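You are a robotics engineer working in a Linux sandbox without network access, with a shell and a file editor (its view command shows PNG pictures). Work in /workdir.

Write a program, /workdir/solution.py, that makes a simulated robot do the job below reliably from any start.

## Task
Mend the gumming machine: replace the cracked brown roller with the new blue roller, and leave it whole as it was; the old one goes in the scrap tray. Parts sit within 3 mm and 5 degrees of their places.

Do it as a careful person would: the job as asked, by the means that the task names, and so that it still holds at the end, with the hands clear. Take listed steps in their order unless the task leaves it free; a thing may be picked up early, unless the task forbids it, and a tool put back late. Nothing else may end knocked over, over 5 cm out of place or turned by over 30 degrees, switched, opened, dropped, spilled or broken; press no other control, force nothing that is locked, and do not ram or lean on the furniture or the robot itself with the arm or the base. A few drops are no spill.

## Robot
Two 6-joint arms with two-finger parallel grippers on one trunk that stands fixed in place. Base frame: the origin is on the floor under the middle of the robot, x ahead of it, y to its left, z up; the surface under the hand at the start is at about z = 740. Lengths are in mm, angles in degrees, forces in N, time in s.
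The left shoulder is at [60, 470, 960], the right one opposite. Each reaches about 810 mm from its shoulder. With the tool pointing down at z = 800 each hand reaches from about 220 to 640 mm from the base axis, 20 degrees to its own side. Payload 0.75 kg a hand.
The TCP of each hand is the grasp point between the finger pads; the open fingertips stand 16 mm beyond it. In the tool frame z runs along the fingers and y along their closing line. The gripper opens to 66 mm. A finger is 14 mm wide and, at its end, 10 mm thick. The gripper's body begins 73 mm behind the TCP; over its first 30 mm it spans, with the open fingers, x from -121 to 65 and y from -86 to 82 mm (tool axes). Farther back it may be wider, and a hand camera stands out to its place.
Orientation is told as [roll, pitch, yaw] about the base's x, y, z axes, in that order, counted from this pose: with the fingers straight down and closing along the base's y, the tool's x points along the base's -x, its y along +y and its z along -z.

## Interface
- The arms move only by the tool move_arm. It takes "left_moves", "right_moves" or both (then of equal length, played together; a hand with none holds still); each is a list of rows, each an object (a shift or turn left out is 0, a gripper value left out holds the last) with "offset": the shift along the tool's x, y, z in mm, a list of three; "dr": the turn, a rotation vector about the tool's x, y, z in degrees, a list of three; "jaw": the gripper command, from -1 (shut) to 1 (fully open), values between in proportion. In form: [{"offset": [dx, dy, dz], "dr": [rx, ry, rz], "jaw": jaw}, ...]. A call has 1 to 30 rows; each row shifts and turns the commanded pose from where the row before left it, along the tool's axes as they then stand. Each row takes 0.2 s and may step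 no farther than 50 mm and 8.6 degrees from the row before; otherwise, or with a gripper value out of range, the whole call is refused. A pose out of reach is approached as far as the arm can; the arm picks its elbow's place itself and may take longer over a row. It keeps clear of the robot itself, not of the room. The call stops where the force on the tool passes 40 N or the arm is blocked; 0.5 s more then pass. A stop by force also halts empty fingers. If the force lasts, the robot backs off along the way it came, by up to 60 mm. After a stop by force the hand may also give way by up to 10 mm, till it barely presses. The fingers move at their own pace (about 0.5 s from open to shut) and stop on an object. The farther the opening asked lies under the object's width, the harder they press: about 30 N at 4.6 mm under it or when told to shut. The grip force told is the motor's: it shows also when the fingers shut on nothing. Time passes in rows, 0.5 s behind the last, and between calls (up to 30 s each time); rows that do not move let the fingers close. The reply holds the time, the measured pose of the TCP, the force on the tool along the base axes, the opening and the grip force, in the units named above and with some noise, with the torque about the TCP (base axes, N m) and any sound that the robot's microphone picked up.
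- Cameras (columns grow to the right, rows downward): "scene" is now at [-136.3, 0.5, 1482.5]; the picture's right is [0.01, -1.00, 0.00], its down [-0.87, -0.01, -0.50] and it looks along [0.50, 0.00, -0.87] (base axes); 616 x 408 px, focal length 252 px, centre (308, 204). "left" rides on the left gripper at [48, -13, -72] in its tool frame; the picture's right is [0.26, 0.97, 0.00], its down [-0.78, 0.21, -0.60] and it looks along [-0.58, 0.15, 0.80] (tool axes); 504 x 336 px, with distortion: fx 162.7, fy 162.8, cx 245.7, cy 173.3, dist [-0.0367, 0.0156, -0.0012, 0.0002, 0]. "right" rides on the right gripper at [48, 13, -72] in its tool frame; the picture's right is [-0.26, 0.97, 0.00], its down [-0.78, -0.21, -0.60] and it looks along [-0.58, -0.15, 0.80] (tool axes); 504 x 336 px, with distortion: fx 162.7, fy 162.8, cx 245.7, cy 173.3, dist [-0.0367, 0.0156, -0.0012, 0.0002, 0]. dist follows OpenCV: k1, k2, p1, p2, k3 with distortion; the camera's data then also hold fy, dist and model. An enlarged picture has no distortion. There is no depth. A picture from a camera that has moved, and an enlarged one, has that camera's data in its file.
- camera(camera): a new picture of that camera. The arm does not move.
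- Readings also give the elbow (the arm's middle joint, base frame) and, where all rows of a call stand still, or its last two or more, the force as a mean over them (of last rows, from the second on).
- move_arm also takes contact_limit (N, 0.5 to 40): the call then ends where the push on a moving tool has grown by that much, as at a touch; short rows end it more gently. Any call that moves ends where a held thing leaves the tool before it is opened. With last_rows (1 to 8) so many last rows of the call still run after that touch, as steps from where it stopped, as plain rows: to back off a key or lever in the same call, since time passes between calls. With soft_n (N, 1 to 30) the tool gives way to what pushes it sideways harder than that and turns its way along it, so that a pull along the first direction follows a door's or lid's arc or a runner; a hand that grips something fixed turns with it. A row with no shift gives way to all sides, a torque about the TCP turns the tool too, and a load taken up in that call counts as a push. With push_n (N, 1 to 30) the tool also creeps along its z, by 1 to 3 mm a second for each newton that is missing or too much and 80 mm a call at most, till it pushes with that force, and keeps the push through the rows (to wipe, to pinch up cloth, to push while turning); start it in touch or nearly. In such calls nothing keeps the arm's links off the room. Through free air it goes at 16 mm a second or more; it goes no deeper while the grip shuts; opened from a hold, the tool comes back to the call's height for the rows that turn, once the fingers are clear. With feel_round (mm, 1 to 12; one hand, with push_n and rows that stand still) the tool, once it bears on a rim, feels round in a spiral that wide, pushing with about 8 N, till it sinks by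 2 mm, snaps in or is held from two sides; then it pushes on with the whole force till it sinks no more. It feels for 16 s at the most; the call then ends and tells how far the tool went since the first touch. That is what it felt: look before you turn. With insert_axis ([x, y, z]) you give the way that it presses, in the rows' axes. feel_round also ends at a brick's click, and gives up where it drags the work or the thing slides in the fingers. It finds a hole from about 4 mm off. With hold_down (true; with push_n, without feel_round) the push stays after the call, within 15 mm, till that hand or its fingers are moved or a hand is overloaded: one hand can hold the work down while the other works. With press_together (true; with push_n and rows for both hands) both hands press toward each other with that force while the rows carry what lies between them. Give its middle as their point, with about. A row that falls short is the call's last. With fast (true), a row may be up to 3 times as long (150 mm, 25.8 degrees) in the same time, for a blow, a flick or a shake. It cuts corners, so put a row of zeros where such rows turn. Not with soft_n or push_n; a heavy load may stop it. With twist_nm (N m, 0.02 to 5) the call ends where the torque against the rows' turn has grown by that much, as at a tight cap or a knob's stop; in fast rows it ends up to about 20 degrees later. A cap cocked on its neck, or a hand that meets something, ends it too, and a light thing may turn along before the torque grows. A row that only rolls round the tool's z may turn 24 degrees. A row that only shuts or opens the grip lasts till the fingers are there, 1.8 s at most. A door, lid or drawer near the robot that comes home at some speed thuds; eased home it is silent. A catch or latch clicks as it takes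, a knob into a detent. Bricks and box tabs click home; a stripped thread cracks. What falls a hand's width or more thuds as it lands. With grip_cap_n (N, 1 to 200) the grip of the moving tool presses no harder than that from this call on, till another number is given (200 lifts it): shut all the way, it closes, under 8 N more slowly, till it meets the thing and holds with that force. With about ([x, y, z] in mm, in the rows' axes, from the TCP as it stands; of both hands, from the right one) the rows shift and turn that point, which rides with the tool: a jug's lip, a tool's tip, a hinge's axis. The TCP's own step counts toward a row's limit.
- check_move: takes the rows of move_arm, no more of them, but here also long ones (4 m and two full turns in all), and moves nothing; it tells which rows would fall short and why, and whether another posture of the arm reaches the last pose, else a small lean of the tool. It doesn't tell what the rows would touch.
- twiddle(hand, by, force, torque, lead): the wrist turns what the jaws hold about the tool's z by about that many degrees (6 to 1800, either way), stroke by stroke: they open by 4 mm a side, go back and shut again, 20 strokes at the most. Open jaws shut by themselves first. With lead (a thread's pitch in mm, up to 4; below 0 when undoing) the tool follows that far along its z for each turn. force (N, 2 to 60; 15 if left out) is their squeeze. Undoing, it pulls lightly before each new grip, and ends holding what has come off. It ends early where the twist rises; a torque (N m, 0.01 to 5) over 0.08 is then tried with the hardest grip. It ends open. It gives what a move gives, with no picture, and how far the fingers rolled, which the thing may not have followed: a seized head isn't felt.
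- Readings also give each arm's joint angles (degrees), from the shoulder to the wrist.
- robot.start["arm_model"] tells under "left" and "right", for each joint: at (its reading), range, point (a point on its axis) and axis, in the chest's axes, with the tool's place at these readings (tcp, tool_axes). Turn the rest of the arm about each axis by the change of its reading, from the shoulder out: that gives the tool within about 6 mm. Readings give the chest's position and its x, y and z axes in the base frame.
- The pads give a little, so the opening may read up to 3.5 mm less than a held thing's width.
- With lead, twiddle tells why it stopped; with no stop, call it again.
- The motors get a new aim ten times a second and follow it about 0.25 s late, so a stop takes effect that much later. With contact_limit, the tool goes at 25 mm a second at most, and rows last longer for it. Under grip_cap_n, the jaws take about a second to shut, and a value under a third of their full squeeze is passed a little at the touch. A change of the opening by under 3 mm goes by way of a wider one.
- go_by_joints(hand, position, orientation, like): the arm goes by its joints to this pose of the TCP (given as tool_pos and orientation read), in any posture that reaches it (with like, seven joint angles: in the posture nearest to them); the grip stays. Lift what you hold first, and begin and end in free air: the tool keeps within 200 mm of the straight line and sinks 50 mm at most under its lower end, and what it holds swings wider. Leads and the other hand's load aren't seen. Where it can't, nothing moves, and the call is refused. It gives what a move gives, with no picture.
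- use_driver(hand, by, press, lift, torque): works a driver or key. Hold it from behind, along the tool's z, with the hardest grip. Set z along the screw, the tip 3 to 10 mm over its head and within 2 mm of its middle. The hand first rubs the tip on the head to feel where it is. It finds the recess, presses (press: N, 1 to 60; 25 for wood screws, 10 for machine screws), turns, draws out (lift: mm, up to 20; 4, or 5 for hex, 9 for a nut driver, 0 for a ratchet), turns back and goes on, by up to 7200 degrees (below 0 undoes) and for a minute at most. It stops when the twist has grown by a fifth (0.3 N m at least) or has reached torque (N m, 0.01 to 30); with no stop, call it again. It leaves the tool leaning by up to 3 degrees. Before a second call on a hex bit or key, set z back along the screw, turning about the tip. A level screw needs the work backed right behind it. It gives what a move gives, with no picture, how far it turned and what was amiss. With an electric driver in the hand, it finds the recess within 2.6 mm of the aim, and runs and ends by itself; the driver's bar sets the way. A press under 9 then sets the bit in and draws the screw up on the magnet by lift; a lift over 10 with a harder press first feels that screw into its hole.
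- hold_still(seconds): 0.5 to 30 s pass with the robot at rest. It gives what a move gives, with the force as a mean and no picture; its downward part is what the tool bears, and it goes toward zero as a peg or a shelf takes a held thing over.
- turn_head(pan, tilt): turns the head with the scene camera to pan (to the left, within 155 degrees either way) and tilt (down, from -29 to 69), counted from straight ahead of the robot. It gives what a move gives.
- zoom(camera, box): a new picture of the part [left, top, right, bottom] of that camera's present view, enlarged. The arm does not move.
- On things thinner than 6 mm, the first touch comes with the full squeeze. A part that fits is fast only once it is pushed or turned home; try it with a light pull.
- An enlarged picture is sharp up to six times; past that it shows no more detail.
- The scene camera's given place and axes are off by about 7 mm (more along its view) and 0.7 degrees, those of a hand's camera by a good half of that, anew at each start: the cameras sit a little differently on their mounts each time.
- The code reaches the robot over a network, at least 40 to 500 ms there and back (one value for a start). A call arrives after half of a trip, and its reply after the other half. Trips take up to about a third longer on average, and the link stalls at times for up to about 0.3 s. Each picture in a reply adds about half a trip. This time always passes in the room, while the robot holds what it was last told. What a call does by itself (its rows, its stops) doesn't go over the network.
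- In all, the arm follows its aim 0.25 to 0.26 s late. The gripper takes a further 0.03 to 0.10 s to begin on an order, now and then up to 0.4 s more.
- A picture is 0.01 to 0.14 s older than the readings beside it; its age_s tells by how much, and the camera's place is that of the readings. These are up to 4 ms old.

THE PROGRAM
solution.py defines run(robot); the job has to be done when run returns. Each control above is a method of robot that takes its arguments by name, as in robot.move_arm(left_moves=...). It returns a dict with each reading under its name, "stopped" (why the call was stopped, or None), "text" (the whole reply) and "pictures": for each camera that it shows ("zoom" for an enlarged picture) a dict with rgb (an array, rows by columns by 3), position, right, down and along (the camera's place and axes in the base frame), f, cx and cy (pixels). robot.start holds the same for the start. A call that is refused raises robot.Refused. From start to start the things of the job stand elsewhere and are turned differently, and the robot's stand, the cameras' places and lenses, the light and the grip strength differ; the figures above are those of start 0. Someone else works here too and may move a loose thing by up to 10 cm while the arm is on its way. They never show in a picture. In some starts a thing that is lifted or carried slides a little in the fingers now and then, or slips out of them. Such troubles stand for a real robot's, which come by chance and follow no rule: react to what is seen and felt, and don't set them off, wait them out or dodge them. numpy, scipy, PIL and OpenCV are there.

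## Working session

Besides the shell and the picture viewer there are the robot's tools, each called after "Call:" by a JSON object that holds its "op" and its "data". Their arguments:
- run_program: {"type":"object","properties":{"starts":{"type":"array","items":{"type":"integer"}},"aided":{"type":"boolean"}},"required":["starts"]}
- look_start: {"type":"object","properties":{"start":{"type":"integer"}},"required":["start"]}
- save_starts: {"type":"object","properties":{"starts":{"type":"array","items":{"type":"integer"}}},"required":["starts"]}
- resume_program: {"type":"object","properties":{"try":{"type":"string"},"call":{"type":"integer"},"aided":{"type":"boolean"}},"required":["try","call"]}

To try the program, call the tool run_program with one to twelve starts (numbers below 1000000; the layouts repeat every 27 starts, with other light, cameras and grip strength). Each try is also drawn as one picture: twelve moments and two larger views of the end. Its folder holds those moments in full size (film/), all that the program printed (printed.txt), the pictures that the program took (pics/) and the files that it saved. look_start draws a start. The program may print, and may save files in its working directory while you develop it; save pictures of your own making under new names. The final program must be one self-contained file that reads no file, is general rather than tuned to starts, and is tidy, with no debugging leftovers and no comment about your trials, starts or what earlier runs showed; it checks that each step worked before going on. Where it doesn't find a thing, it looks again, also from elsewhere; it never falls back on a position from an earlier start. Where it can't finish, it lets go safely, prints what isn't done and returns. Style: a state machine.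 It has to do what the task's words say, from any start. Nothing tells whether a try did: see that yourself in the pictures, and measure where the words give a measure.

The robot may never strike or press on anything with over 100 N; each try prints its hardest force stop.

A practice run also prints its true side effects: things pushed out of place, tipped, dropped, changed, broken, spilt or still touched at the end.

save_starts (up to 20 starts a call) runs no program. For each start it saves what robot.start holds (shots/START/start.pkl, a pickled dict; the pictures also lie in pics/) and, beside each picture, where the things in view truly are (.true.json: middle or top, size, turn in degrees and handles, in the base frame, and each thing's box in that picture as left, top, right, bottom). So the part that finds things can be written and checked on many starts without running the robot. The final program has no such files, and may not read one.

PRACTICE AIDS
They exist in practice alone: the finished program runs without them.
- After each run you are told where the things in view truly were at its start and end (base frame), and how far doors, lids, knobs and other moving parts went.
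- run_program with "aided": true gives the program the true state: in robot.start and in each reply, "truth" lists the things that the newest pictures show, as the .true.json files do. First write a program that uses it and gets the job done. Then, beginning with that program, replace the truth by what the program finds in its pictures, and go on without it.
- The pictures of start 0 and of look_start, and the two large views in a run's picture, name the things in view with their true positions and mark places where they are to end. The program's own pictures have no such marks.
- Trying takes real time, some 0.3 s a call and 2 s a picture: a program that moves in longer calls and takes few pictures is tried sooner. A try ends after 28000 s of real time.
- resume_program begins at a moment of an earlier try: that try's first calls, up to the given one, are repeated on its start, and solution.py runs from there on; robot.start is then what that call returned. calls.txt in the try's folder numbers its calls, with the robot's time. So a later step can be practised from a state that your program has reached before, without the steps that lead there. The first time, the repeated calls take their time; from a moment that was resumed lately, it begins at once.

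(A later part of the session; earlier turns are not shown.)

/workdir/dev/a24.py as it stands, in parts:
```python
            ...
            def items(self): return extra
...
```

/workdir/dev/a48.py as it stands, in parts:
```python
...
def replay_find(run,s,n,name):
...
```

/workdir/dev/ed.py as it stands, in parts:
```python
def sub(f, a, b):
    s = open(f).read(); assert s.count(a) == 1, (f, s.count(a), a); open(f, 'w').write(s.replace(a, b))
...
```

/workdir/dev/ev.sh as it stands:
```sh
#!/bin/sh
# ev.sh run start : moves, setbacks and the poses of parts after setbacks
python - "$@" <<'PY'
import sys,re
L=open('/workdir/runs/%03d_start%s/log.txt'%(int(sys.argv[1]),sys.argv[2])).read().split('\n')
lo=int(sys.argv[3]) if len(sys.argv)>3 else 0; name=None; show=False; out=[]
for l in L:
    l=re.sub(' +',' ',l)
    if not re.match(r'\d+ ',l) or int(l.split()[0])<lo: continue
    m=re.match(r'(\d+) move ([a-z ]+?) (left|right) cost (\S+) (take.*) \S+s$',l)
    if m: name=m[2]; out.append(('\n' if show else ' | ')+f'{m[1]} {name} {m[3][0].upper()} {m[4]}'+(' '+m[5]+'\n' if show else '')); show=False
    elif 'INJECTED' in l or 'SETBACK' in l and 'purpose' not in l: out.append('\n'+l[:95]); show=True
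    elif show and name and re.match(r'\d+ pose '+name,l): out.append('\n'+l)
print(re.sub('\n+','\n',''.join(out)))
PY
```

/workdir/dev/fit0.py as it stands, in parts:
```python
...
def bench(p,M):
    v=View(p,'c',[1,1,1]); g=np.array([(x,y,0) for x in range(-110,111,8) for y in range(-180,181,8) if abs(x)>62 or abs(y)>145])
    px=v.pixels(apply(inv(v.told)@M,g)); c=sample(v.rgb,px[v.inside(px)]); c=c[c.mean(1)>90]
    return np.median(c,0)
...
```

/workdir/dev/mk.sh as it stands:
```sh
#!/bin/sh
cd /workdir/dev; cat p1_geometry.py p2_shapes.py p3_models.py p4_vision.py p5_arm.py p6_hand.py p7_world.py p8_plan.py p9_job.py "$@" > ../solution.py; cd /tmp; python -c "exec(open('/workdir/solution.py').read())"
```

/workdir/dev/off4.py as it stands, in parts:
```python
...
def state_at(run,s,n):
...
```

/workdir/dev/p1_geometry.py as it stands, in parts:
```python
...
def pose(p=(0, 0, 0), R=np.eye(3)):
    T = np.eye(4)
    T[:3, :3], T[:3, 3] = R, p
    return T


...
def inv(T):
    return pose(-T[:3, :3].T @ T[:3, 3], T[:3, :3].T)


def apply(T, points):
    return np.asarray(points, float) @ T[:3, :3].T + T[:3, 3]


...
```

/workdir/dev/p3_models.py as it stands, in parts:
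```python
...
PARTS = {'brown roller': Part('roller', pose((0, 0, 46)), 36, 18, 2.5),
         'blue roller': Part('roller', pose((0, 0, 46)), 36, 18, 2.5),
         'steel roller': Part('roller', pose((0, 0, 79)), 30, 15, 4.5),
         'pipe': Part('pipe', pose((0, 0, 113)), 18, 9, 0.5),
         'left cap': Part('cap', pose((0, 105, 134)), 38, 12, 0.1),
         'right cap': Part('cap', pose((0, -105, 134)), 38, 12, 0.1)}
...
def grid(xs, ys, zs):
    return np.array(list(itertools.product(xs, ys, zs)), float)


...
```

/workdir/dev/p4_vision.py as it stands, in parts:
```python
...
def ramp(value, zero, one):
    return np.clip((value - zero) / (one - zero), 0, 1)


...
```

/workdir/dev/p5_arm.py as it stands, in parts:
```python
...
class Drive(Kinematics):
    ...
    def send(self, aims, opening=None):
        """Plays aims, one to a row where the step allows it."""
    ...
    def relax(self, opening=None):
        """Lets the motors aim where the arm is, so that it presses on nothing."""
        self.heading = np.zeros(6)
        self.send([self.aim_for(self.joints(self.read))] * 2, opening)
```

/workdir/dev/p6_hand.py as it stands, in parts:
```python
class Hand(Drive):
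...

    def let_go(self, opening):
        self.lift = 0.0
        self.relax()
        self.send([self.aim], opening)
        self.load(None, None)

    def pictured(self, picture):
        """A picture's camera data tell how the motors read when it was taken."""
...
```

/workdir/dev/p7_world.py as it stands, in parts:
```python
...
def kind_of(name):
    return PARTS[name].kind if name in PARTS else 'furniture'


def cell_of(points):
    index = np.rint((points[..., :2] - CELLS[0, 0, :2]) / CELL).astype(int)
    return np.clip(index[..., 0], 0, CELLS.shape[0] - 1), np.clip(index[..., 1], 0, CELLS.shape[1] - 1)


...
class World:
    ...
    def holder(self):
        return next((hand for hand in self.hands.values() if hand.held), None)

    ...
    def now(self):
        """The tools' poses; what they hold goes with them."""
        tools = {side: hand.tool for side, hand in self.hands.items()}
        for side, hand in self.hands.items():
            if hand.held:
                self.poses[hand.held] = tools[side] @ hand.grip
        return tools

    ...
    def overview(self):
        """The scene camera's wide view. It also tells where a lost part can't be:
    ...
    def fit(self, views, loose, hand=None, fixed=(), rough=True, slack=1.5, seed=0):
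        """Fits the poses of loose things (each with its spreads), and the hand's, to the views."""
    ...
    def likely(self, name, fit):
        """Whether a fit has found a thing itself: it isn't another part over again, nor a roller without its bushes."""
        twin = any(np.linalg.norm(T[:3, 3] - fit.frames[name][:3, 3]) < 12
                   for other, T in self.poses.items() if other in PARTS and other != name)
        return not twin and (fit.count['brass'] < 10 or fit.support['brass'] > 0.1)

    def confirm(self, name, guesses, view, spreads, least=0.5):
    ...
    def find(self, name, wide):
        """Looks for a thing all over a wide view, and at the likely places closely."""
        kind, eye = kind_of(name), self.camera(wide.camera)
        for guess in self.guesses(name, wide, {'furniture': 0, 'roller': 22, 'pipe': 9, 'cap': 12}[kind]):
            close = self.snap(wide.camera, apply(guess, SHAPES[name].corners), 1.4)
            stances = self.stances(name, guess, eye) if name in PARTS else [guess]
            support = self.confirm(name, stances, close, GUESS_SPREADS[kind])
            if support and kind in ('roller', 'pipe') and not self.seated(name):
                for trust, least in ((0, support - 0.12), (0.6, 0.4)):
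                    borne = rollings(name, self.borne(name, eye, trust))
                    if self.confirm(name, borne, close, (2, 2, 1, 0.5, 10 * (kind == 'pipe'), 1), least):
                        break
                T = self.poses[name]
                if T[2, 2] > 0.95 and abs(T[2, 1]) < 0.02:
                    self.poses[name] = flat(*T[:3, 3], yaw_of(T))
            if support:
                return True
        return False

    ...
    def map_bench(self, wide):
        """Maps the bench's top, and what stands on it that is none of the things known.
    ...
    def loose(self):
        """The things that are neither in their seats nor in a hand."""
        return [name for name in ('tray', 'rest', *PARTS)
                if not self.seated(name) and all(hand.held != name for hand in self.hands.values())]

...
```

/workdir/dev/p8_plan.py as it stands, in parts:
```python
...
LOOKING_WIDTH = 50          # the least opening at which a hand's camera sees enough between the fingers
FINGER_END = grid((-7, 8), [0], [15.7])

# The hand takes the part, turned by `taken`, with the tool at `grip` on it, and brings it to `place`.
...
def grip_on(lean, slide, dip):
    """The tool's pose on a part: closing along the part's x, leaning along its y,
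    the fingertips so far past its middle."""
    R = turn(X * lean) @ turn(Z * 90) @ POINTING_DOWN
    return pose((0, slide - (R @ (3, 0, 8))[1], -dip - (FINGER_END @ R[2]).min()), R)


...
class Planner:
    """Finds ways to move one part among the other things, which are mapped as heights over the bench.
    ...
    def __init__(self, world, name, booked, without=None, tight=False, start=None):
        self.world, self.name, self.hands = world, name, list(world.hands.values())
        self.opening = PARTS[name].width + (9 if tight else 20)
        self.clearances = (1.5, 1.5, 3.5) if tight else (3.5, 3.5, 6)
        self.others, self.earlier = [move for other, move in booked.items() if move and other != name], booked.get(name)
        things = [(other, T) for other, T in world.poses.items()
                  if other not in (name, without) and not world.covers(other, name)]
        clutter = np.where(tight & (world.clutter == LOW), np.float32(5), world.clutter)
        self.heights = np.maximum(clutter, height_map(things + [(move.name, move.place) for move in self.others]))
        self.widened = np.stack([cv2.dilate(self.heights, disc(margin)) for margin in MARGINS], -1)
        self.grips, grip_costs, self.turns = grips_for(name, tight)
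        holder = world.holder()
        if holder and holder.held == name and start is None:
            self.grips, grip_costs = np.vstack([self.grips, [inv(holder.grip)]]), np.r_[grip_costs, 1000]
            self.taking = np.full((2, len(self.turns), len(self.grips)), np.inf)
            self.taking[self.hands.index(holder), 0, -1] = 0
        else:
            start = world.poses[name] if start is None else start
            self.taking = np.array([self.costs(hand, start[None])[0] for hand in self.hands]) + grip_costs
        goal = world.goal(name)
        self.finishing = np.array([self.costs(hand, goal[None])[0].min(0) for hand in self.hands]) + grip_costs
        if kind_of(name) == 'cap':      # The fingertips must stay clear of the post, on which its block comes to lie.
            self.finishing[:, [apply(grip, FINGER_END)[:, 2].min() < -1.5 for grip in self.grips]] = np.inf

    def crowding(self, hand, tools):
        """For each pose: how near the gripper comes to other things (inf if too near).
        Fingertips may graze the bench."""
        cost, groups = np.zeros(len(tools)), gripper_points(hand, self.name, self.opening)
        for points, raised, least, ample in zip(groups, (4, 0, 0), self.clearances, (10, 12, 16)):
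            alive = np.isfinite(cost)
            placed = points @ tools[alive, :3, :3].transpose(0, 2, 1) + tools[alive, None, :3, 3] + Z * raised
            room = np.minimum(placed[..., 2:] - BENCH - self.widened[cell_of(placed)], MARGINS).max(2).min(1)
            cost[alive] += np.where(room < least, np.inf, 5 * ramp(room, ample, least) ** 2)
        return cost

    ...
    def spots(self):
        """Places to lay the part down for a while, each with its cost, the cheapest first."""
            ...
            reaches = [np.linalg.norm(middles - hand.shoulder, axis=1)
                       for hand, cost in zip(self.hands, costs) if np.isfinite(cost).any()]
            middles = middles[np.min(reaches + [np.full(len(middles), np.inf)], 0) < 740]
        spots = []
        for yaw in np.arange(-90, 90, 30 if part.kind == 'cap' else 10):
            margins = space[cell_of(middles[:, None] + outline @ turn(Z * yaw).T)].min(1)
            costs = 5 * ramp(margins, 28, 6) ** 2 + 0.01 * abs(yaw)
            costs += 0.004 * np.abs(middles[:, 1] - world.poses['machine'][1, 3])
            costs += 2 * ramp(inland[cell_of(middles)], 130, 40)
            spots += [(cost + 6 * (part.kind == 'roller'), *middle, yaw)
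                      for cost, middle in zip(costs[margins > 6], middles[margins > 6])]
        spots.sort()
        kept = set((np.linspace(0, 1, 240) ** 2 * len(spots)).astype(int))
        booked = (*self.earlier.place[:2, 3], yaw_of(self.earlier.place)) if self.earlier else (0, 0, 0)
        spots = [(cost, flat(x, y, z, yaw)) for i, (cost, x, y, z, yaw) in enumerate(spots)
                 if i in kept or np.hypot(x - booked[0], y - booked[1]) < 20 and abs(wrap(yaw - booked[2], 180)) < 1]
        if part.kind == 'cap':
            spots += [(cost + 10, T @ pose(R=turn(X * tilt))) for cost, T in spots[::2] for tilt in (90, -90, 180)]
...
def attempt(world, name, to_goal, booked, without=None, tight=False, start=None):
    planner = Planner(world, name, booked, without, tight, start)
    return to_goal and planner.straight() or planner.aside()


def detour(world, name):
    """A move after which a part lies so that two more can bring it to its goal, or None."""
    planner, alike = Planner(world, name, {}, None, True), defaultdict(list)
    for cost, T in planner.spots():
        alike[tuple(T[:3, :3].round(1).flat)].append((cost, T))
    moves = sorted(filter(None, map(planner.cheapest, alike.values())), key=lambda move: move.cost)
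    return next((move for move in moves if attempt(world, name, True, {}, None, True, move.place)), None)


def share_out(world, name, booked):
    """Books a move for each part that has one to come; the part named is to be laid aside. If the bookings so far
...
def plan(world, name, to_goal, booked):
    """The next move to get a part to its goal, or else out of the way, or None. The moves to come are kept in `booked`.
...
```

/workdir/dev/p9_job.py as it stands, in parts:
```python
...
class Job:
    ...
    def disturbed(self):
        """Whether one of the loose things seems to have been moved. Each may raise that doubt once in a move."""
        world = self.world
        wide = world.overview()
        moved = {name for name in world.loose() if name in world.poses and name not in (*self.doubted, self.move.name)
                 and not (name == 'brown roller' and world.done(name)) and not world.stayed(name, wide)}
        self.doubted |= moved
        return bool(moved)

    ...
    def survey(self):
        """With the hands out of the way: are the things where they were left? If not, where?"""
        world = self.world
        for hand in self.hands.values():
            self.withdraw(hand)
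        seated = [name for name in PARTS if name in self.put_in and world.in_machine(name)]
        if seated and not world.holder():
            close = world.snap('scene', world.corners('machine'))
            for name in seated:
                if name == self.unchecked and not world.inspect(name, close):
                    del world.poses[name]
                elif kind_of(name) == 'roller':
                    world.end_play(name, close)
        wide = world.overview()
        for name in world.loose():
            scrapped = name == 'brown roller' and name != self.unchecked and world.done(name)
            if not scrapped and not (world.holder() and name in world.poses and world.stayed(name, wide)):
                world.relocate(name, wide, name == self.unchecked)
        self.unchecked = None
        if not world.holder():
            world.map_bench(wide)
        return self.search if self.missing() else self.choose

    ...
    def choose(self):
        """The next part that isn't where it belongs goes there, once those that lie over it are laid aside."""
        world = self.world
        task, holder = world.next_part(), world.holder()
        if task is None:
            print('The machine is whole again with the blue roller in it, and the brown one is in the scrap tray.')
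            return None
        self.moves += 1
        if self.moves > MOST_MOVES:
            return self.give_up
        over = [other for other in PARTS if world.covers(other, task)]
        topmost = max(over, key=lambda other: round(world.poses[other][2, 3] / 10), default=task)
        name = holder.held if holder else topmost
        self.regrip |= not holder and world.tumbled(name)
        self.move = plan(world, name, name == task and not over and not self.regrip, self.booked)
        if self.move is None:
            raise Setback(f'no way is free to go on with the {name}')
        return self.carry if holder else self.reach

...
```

View /workdir/pics/sheet.png

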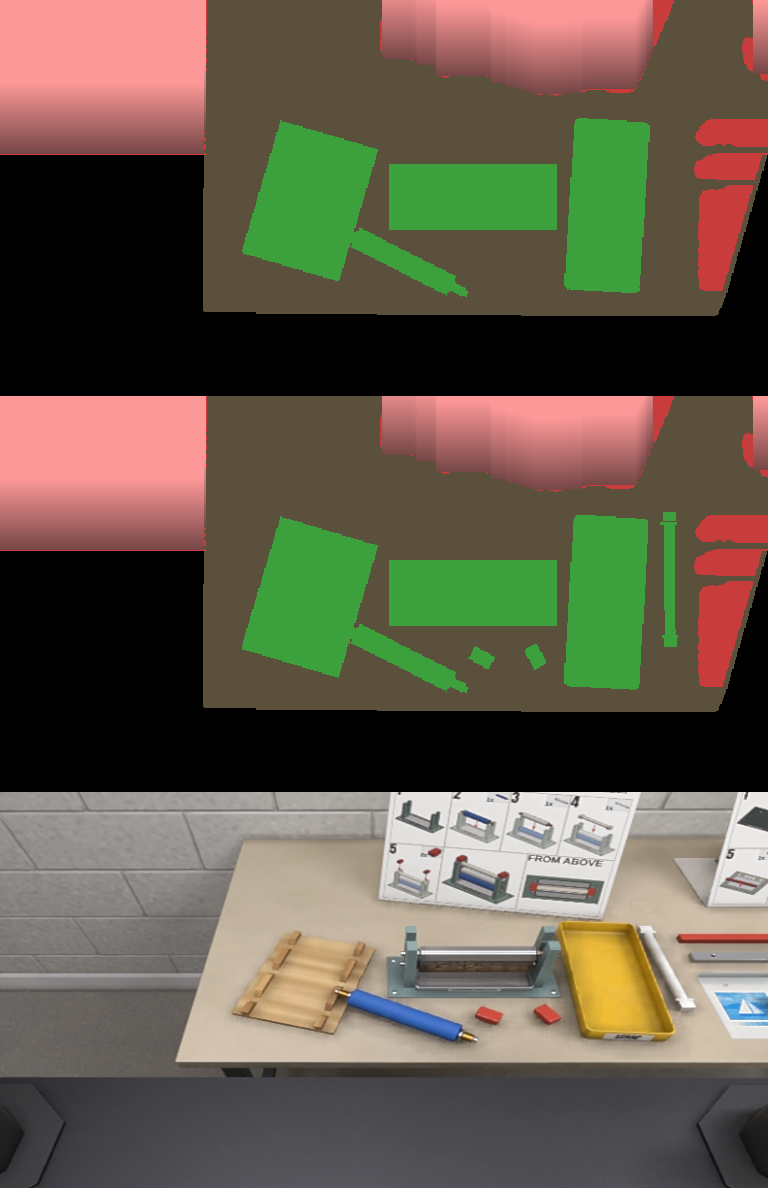

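```bash
cd /workdir/dev; cp p6_hand.py ../backup/p6_c10.py; cp p7_world.py ../backup/p7_c10.py; cp p8_plan.py ../backup/p8_c10.py; cp p9_job.py ../backup/p9_c10.py; cat ed.py; python - <<'E'
from ed import sub
sub('p6_hand.py','''    def let_go(self, opening):
        self.lift = 0.0
        self.relax()
        self.send([self.aim], opening)
''','''    def let_go(self, opening):
        """Opens a little at first, so that a finger stops what rolls off, and then wide enough to back off clear."""
        self.lift = 0.0
        self.relax()
        self.send([self.aim] * 4, self.opening + 5.5)
        self.send([self.aim], opening)
''')
sub('p8_plan.py','''FINGER_END = grid((-7, 8), [0], [15.7])
''','''MOST_LEVER = 140            # N mm: under a greater moment of its own weight a part may swing down in the fingers
FINGER_END = grid((-7, 8), [0], [15.7])
''')
sub('p8_plan.py','''        self.clearances = (1.5, 1.5, 3.5) if tight else (3.5, 3.5, 6)
''','''        self.clearances, self.graze = (1.5, 1.5, 3.5) if tight else (3.5, 3.5, 6), 4
''')
sub('p8_plan.py','''            self.taking[self.hands.index(holder), 0, -1] = 0
''','''            self.taking[self.hands.index(holder), 0, -1] = 0
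            self.graze += 6 * tight
''')
sub('p8_plan.py','''        if kind_of(name) == 'cap':      # The''','''        swings = np.abs(self.grips[:, 1, 3]) * PARTS[name].weight > MOST_LEVER
        self.finishing[:, swings] = np.inf
        self.taking[..., swings] += 10
        if kind_of(name) == 'cap':      # The''')
sub('p8_plan.py','zip(groups, (4, 0, 0), self','zip(groups, (self.graze, 0, 0), self')
sub('p8_plan.py','''            costs += 2 * ramp(inland[cell_of(middles)], 130, 40)
''','''            costs += (6 if part.kind == 'roller' else 2) * ramp(inland[cell_of(middles)], 130, 40)
''')
sub('p8_plan.py','''    """A move after which a part lies so that two more can bring it to its goal, or None."""
    planner, alike = Planner(world, name, {}, None, True), defaultdict(list)
    for cost, T in planner.spots():
        alike[tuple(T[:3, :3].round(1).flat)].append((cost, T))
    moves = sorted(filter(None, map(planner.cheapest, alike.values())), key=lambda move: move.cost)
    return next((move for move in moves if attempt(world, name, True, {}, None, True, move.place)), None)
''','''    """A move after which a part lies so that two more can bring it to its goal, or None.
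    For a part in the hand, any place is better than none."""
    planner, alike = Planner(world, name, {}, None, True), defaultdict(list)
    for cost, T in planner.spots():
        alike[tuple(T[:3, :3].round(1).flat)].append((cost, T))
    moves = sorted(filter(None, map(planner.cheapest, alike.values())), key=lambda move: move.cost)
    useful = (move for move in moves if attempt(world, name, True, {}, None, True, move.place))
    return next(useful, moves[0] if moves and world.holder() else None)
''')
sub('p9_job.py','''        wide = world.overview()
        for name in world.loose():
            scrapped''','''        wide, known = world.overview(), dict(world.poses)
        for name in world.loose():
            scrapped''')
sub('p9_job.py','''        if not world.holder():
            world.map_bench(wide)
        return self.search if''','''        if world.holder():      # The loaded arm hides part of the bench.
            world.poses = {**known, **world.poses}
        else:
            world.map_bench(wide)
        return self.search if''')
sub('p9_job.py','''        self.move = plan(world, name, name == task and not over and not self.regrip, self.booked)
        if self.move is None:
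''','''        to_goal = name == task and not over and not self.regrip
        self.move = plan(world, name, to_goal, self.booked) or holder and self.move
        if not self.move:
''')
sub('p7_world.py','''        """Whether a fit has found a thing itself: it isn't another part over again, nor a roller without its bushes."""
        twin = any(np.linalg.norm(T[:3, 3] - fit.frames[name][:3, 3]) < 12
                   for other, T in self.poses.items() if other in PARTS and other != name)
        return not twin and (fit.count['brass'] < 10 or fit.support['brass'] > 0.1)
''','''        """Whether a fit has found a thing itself: it isn't another part over again, nor the bright gum pan,
        nor a roller without its bushes."""
        middle = fit.frames[name][:3, 3]
        twin = any(np.linalg.norm(T[:3, 3] - middle) < 12
                   for other, T in self.poses.items() if other in PARTS and other != name)
        pan = name == 'steel roller' and np.all(np.abs(apply(inv(self.poses['machine']), middle)) < (47, 40, 70))
        return not twin and (fit.count['brass'] < 10 and not pan or fit.support['brass'] > 0.1)
''')
sub('p7_world.py','''                        break
                T = self.poses[name]
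''','''                        break
                else:
                    if support < 0.58:      # A faint likeness that nothing bears is no rod.
                        del self.poses[name]
                        continue
                T = self.poses[name]
''')
E
./mk.sh devlog.py; python lint.py; cat a52.py; cat a48.py
```

```text
def sub(f, a, b):
    s = open(f).read(); assert s.count(a) == 1, (f, s.count(a), a); open(f, 'w').write(s.replace(a, b))
def between(f, a, b, new):
    s = open(f).read(); assert s.count(a) == 1, (f, a); i = s.index(a); j = s.index(b, i) if b else len(s); open(f, 'w').write(s[:i] + new + s[j:])
unused local save_fit {'n'}
unused import os
unused const _print
no docstring: ['Logged', 'save_fit', '_wrap', 'run', '__getattr__', 'g', 'place']
exec(open('a48.py').read().split("if __name__")[0])
for s in (28,41,43,44,45,46,54):
    L=open(f'/workdir/runs/022_start{s}/log.txt').read().split('\n'); name=None
    for l in L:
        m=re.match(r'\d+ INJECTED ([a-z ]+) \[',l)
        if m: name=m[1]
        m=name and re.match(r'(\d+)   pose '+name,l)
        if m: print(l); replay_find(22,s,int(m[1]),name); name=None
exec(open('off4.py').read())
import os
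F=last_fits()
def first_survey(run,s):
    for l in open(f'/workdir/runs/{run:03d}_start{s}/log.txt'):
        m=re.match(r'(\d+)   pose ',l)
        if m: return int(m[1])
def replay_find(run,s,n,name):
    "find a part anew in the survey that ended at call n, with the close pictures which that survey took"
    D0,W0=state_at(run,s,first_survey(run,s)); W0.map_bench(D0['wide'])
    D,W=state_at(run,s,n); W.backdrop=W0.backdrop; W.snap=lambda *a:D['wide']; W.overview(); was=W.poses.pop(name,None); M=inv(W.poses['machine'])
    Z_=[x for x in D['log'][:n] if x[0] in('zoom','camera')]; closes=[view_of(W,D['pic'](k)) for k in range(D['k'],len(Z_))]
    def snap(cam,pts,margin=1.25):
        ok=[v for v in closes if v.inside(v.pixels(apply(inv(W.camera('scene')),pts))).mean()>0.85]
        return max(ok or closes[:1],key=lambda v:v.f[0])
    print([(M@g)[:2,3].round().tolist() for g in W.guesses(name,D['wide'],{'roller':22,'pipe':9,'cap':12}[kind_of(name)])])
    W.snap=snap; del F[:]; r=W.find(name,D['wide'])
    best=sorted(F,key=lambda f:-f.count[name]*(f.support[name]-.3))[:4]
    print(run,s,n,name,r,(M@W.poses[name])[:3,3] if r else '', 'tilt %.0f'%np.degrees(np.arccos(W.poses[name][2,2])) if r else '','was',None if was is None else (M@was)[:3,3],' | '.join('%.2f/%d brass %.2f/%d'%(f.support[name],f.count[name],f.support['brass'],f.count['brass']) for f in best),flush=True)
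    return D,W
if __name__=='__main__':
  for a in [(20,42,162,'steel roller'),(20,43,47,'left cap'),(20,28,231,'brown roller'),(20,29,128,'pipe')]: replay_find(*a)
  for s in (31,33,39,36):
    L=open(f'/workdir/runs/020_start{s}/log.txt').read().split('\n'); name=None
    for l in L:
        m=re.match(r'\d+ INJECTED ([a-z ]+) \[',l)
        if m: name=m[1]
        m=name and re.match(r'(\d+)   pose '+name,l)
        if m: replay_find(20,s,int(m[1]),name); name=None
```

```bash
cd /workdir/dev; python - <<'E'
from ed import sub
sub('p8_plan.py','''FINGER_END = grid((-7, 8), [0], [15.7])
''','''FINGER_END, PAD_MIDDLE = grid((-7, 8), [0], [15.7]), np.array([3.0, 0, 8])
''')
sub('p8_plan.py','(R @ (3, 0, 8))[1]','(R @ PAD_MIDDLE)[1]')
sub('p8_plan.py','np.abs(self.grips[:, 1, 3]) * PARTS[name].weight > MOST_LEVER','np.abs(self.grips[:, 1] @ np.r_[PAD_MIDDLE, 1]) * PARTS[name].weight > MOST_LEVER')
E
./mk.sh; cat off2.py | head -20; (timeout 560 python a48.py > /tmp/a48.txt 2>&1 &) ; timeout 560 python a52.py > /tmp/a52.txt 2>&1; grep -v '^\[\[' /tmp/a52.txt | cut -c1-170;  grep -v '^\[\[' /tmp/a48.txt | cut -c1-170
```

```text
import sys,pickle,glob,numpy as np,cv2
from util import *
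for f in ('p1_geometry','p2_shapes','p3_models','p4_vision','p5_arm','p6_hand','p7_world','p8_plan'): exec(open(f'/workdir/dev/{f}.py').read(),globals())
np.set_printoptions(precision=1,suppress=True,linewidth=200)
class Fake:
    def __init__(s,start): s.start=pickle.load(open(f'/workdir/shots/{start%27}/start.pkl','rb')); s.queue=[]
    def zoom(s,**k): return {'pictures':{'zoom':s.queue.pop(0)}}
def world_of(run,start):
    "World with machine found, from the first pictures of a run"
    P=pics(run,start); r=Fake(start); hands={s:Hand(r,s) for s in ('left','right')}
    for h in hands.values(): h.read=pose((240,-h.sign*470,1060),POINTING_DOWN)
    W=World(r,hands); i=[k for k,p in enumerate(P) if 'scene' in p['file']][-1]
    W.lens=View(P[i],'scene',1); r.queue=P[i+1:i+3]
    assert W.find_machine()
    return W,P
def view_of(W,p,cam='scene'): return View(p,cam,W.bench_colour(cam,p))
121   pose pipe [ 10.8 -16.8  99.4] 30.4 err[ 36.8 -11.8 -39.6  28.3] tilt 47/0
22 28 121 pipe True [-24.7  -4.8 138. ] tilt 0 was [ 10.8 -16.8  99.4] 0.75/186 brass 0.00/0 | 0.75/186 brass 0.00/0 | 0.75/186 brass 0.00/0 | 0.75/186 brass 0.00/0
48   pose left cap [-85.8 136.3  12. ] 19.5 err[0.2 1.3 0.  0.4]
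22 41 48 left cap True [-85.8 136.3  12. ] tilt 0 was [-85.8 136.3  12. ] 0.60/36 brass 0.00/0 | 0.60/36 brass 0.00/0 | 0.45/48 brass 0.00/0 | 0.45/48 brass 0.00/0
556   pose right cap [ -68.9 -127.1   12. ] -7.1 err[ 2.1 -0.1 -3.  82.7] tilt 90/89
22 41 556 right cap True [ -68.9 -127.1   12. ] tilt 90 was [ -68.9 -127.1   12. ] 0.67/41 brass 0.00/0 | 0.67/41 brass 0.00/0 | 0.56/44 brass 0.00/0 | 0.56/44 brass 0.00
131   pose pipe [-72.3  48.3   8.8] 0.8 err[-0.3 -0.7 -0.2 -0.1]
22 43 131 pipe True [-72.3  48.3   8.8] tilt 0 was [-72.3  48.3   8.8] 0.80/173 brass 0.00/0 | 0.80/173 brass 0.00/0 | 0.81/168 brass 0.00/0 | 0.81/168 brass 0.00/0
124   pose pipe [-135.   131.3    8.6] 0.3 err[-0.   0.3 -0.4  0.3]
22 45 124 pipe True [-135.   131.3    8.6] tilt 0 was [-135.   131.3    8.6] 0.92/164 brass 0.00/0 | 0.92/164 brass 0.00/0 | 0.91/166 brass 0.00/0 | 0.91/166 brass 0.00/0
128   pose pipe [-99.   88.5  12.4] -0.3 err[ 1.  -0.5 -1.6 -0.5] tilt 3/2
22 46 128 pipe True [-99.   88.5  12.4] tilt 4 was [-99.   88.5  12.4] 0.88/172 brass 0.00/0 | 0.88/172 brass 0.00/0 | 0.88/171 brass 0.00/0 | 0.88/171 brass 0.00/0
47   pose left cap [ -77.  -103.8   12. ] -0.9 err[-0.   0.2  0.  -0.8]
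22 54 47 left cap True [ -77.  -103.8   12. ] tilt 0 was [ -77.  -103.8   12. ] 0.84/46 brass 0.00/0 | 0.84/46 brass 0.00/0 | 0.62/65 brass 0.00/0 | 0.62/65 brass 0.00/0
Traceback (most recent call last):
  File "/workdir/dev/a48.py", line 22, in <module>
    for a in [(20,42,162,'steel roller'),(20,43,47,'left cap'),(20,28,231,'brown roller'),(20,29,128,'pipe')]: replay_find(*a)
                                                                                                               ~~~~~~~~~~~^^^^
  File "/workdir/dev/a48.py", line 10, in replay_find
    D0,W0=state_at(run,s,first_survey(run,s)); W0.map_bench(D0['wide'])
          ~~~~~~~~^^^^^^^^^^^^^^^^^^^^^^^^^^^
  File "<string>", line 5, in state_at
  File "<string>", line 17, in restore
  File "<string>", line 7, in pic
IndexError: list index out of range
```

```bash
cd /workdir/dev; for s in 121 127 135; do ./ev.sh 26 $s | grep -E "pose"; done; cat > a73.py <<'E'
exec(open('a48.py').read().split("if __name__")[0])
for a in [(26,113,174,'steel roller'),(26,113,337,'steel roller'),(26,123,188,'steel roller'),(26,123,333,'steel roller')]: replay_find(*a)
for n in (122,):
    D,W=state_at(26,126,n); L=[L for L in D['looks'] if L['n']<=n][-1]; h=W.hands['right']; h.held='pipe'; h.grip=L['hands']['right']['grip']
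    h.grip=h.grip@pose(Z*1.5); W.now(); M=inv(W.poses['machine'])
    m=plan(W,'pipe',False,{}); print(m and (m.cost,(M@m.place)[:3,3],m.opening))
E
python a73.py | cut -c1-200
```

```text
147 SETBACK stopped in row 2 (right hand): the held thing left the tool; the commanded pose is 
154 pose steel roller [-0.7 -1. 78.9] -0.8 err[-0.7 -2. -0.1 -0.4]
283 SETBACK stopped in row 9 (left hand): the held thing left the tool; the commanded pose is n
290 pose blue roller [-40.7 227.5 26.9] -64.5 err[-2.7 -0.5 -0.1 -0. ]
271 SETBACK stopped in row 9 (left hand): the held thing left the tool; the commanded pose is n
278 pose blue roller [-87.1 285.6 31.6] 15.5 err[-1.1 -0.4 1.6 -0.3]
315 SETBACK stopped in row 9 (right hand): the held thing left the tool; the commanded pose is 
322 pose blue roller [-162.1 135.1 17.6] 1.0 err[ 0.9 -0.9 -0.4 -0. ]
[[92.0, 3.0], [-28.0, -14.0], [74.0, -44.0], [-28.0, 34.0]]
26 113 174 steel roller True [86.4  6.8 25.5] tilt 7 was [86.4  6.8 25.5] 0.81/111 brass 0.57/19 | 0.81/111 brass 0.56/19 | 0.83/105 brass 0.63/16 | 0.82/105 brass 0.57/17
[[98.0, -3.0], [-28.0, -14.0], [-28.0, 34.0], [265.0, -112.0]]
26 113 337 steel roller True [106.7  -3.7  15. ] tilt 0 was [106.7  -3.7  15. ] 0.69/115 brass 0.62/20 | 0.69/111 brass 0.64/20 | 0.67/113 brass 0.59/19 | 0.75/91 brass 0.54/24
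[[-28.0, -7.0], [-28.0, 41.0], [-33.0, -55.0], [-260.0, -362.0]]
26 123 188 steel roller False   was [-82.6 -41.8  68.5] 0.49/123 brass 0.19/26 | 0.49/115 brass 0.17/20 | 0.41/115 brass 0.00/20 | 0.42/99 brass 0.19/17
[[-34.0, -7.0], [33.0, -103.0], [20.0, -13.0], [-260.0, -368.0]]
26 123 333 steel roller False   was [-2.3 -0.2 35.3] 0.87/38 brass 0.00/0 | 0.77/43 brass 0.00/2 | 0.46/95 brass 0.00/3 | 0.43/96 brass 0.00/21
(np.float64(3.8488806929062562), array([-120.,   30.,    9.]), 27)
```

```bash
cd /workdir/dev; ./mk.sh devlog.py
```

```text
(no output)
```

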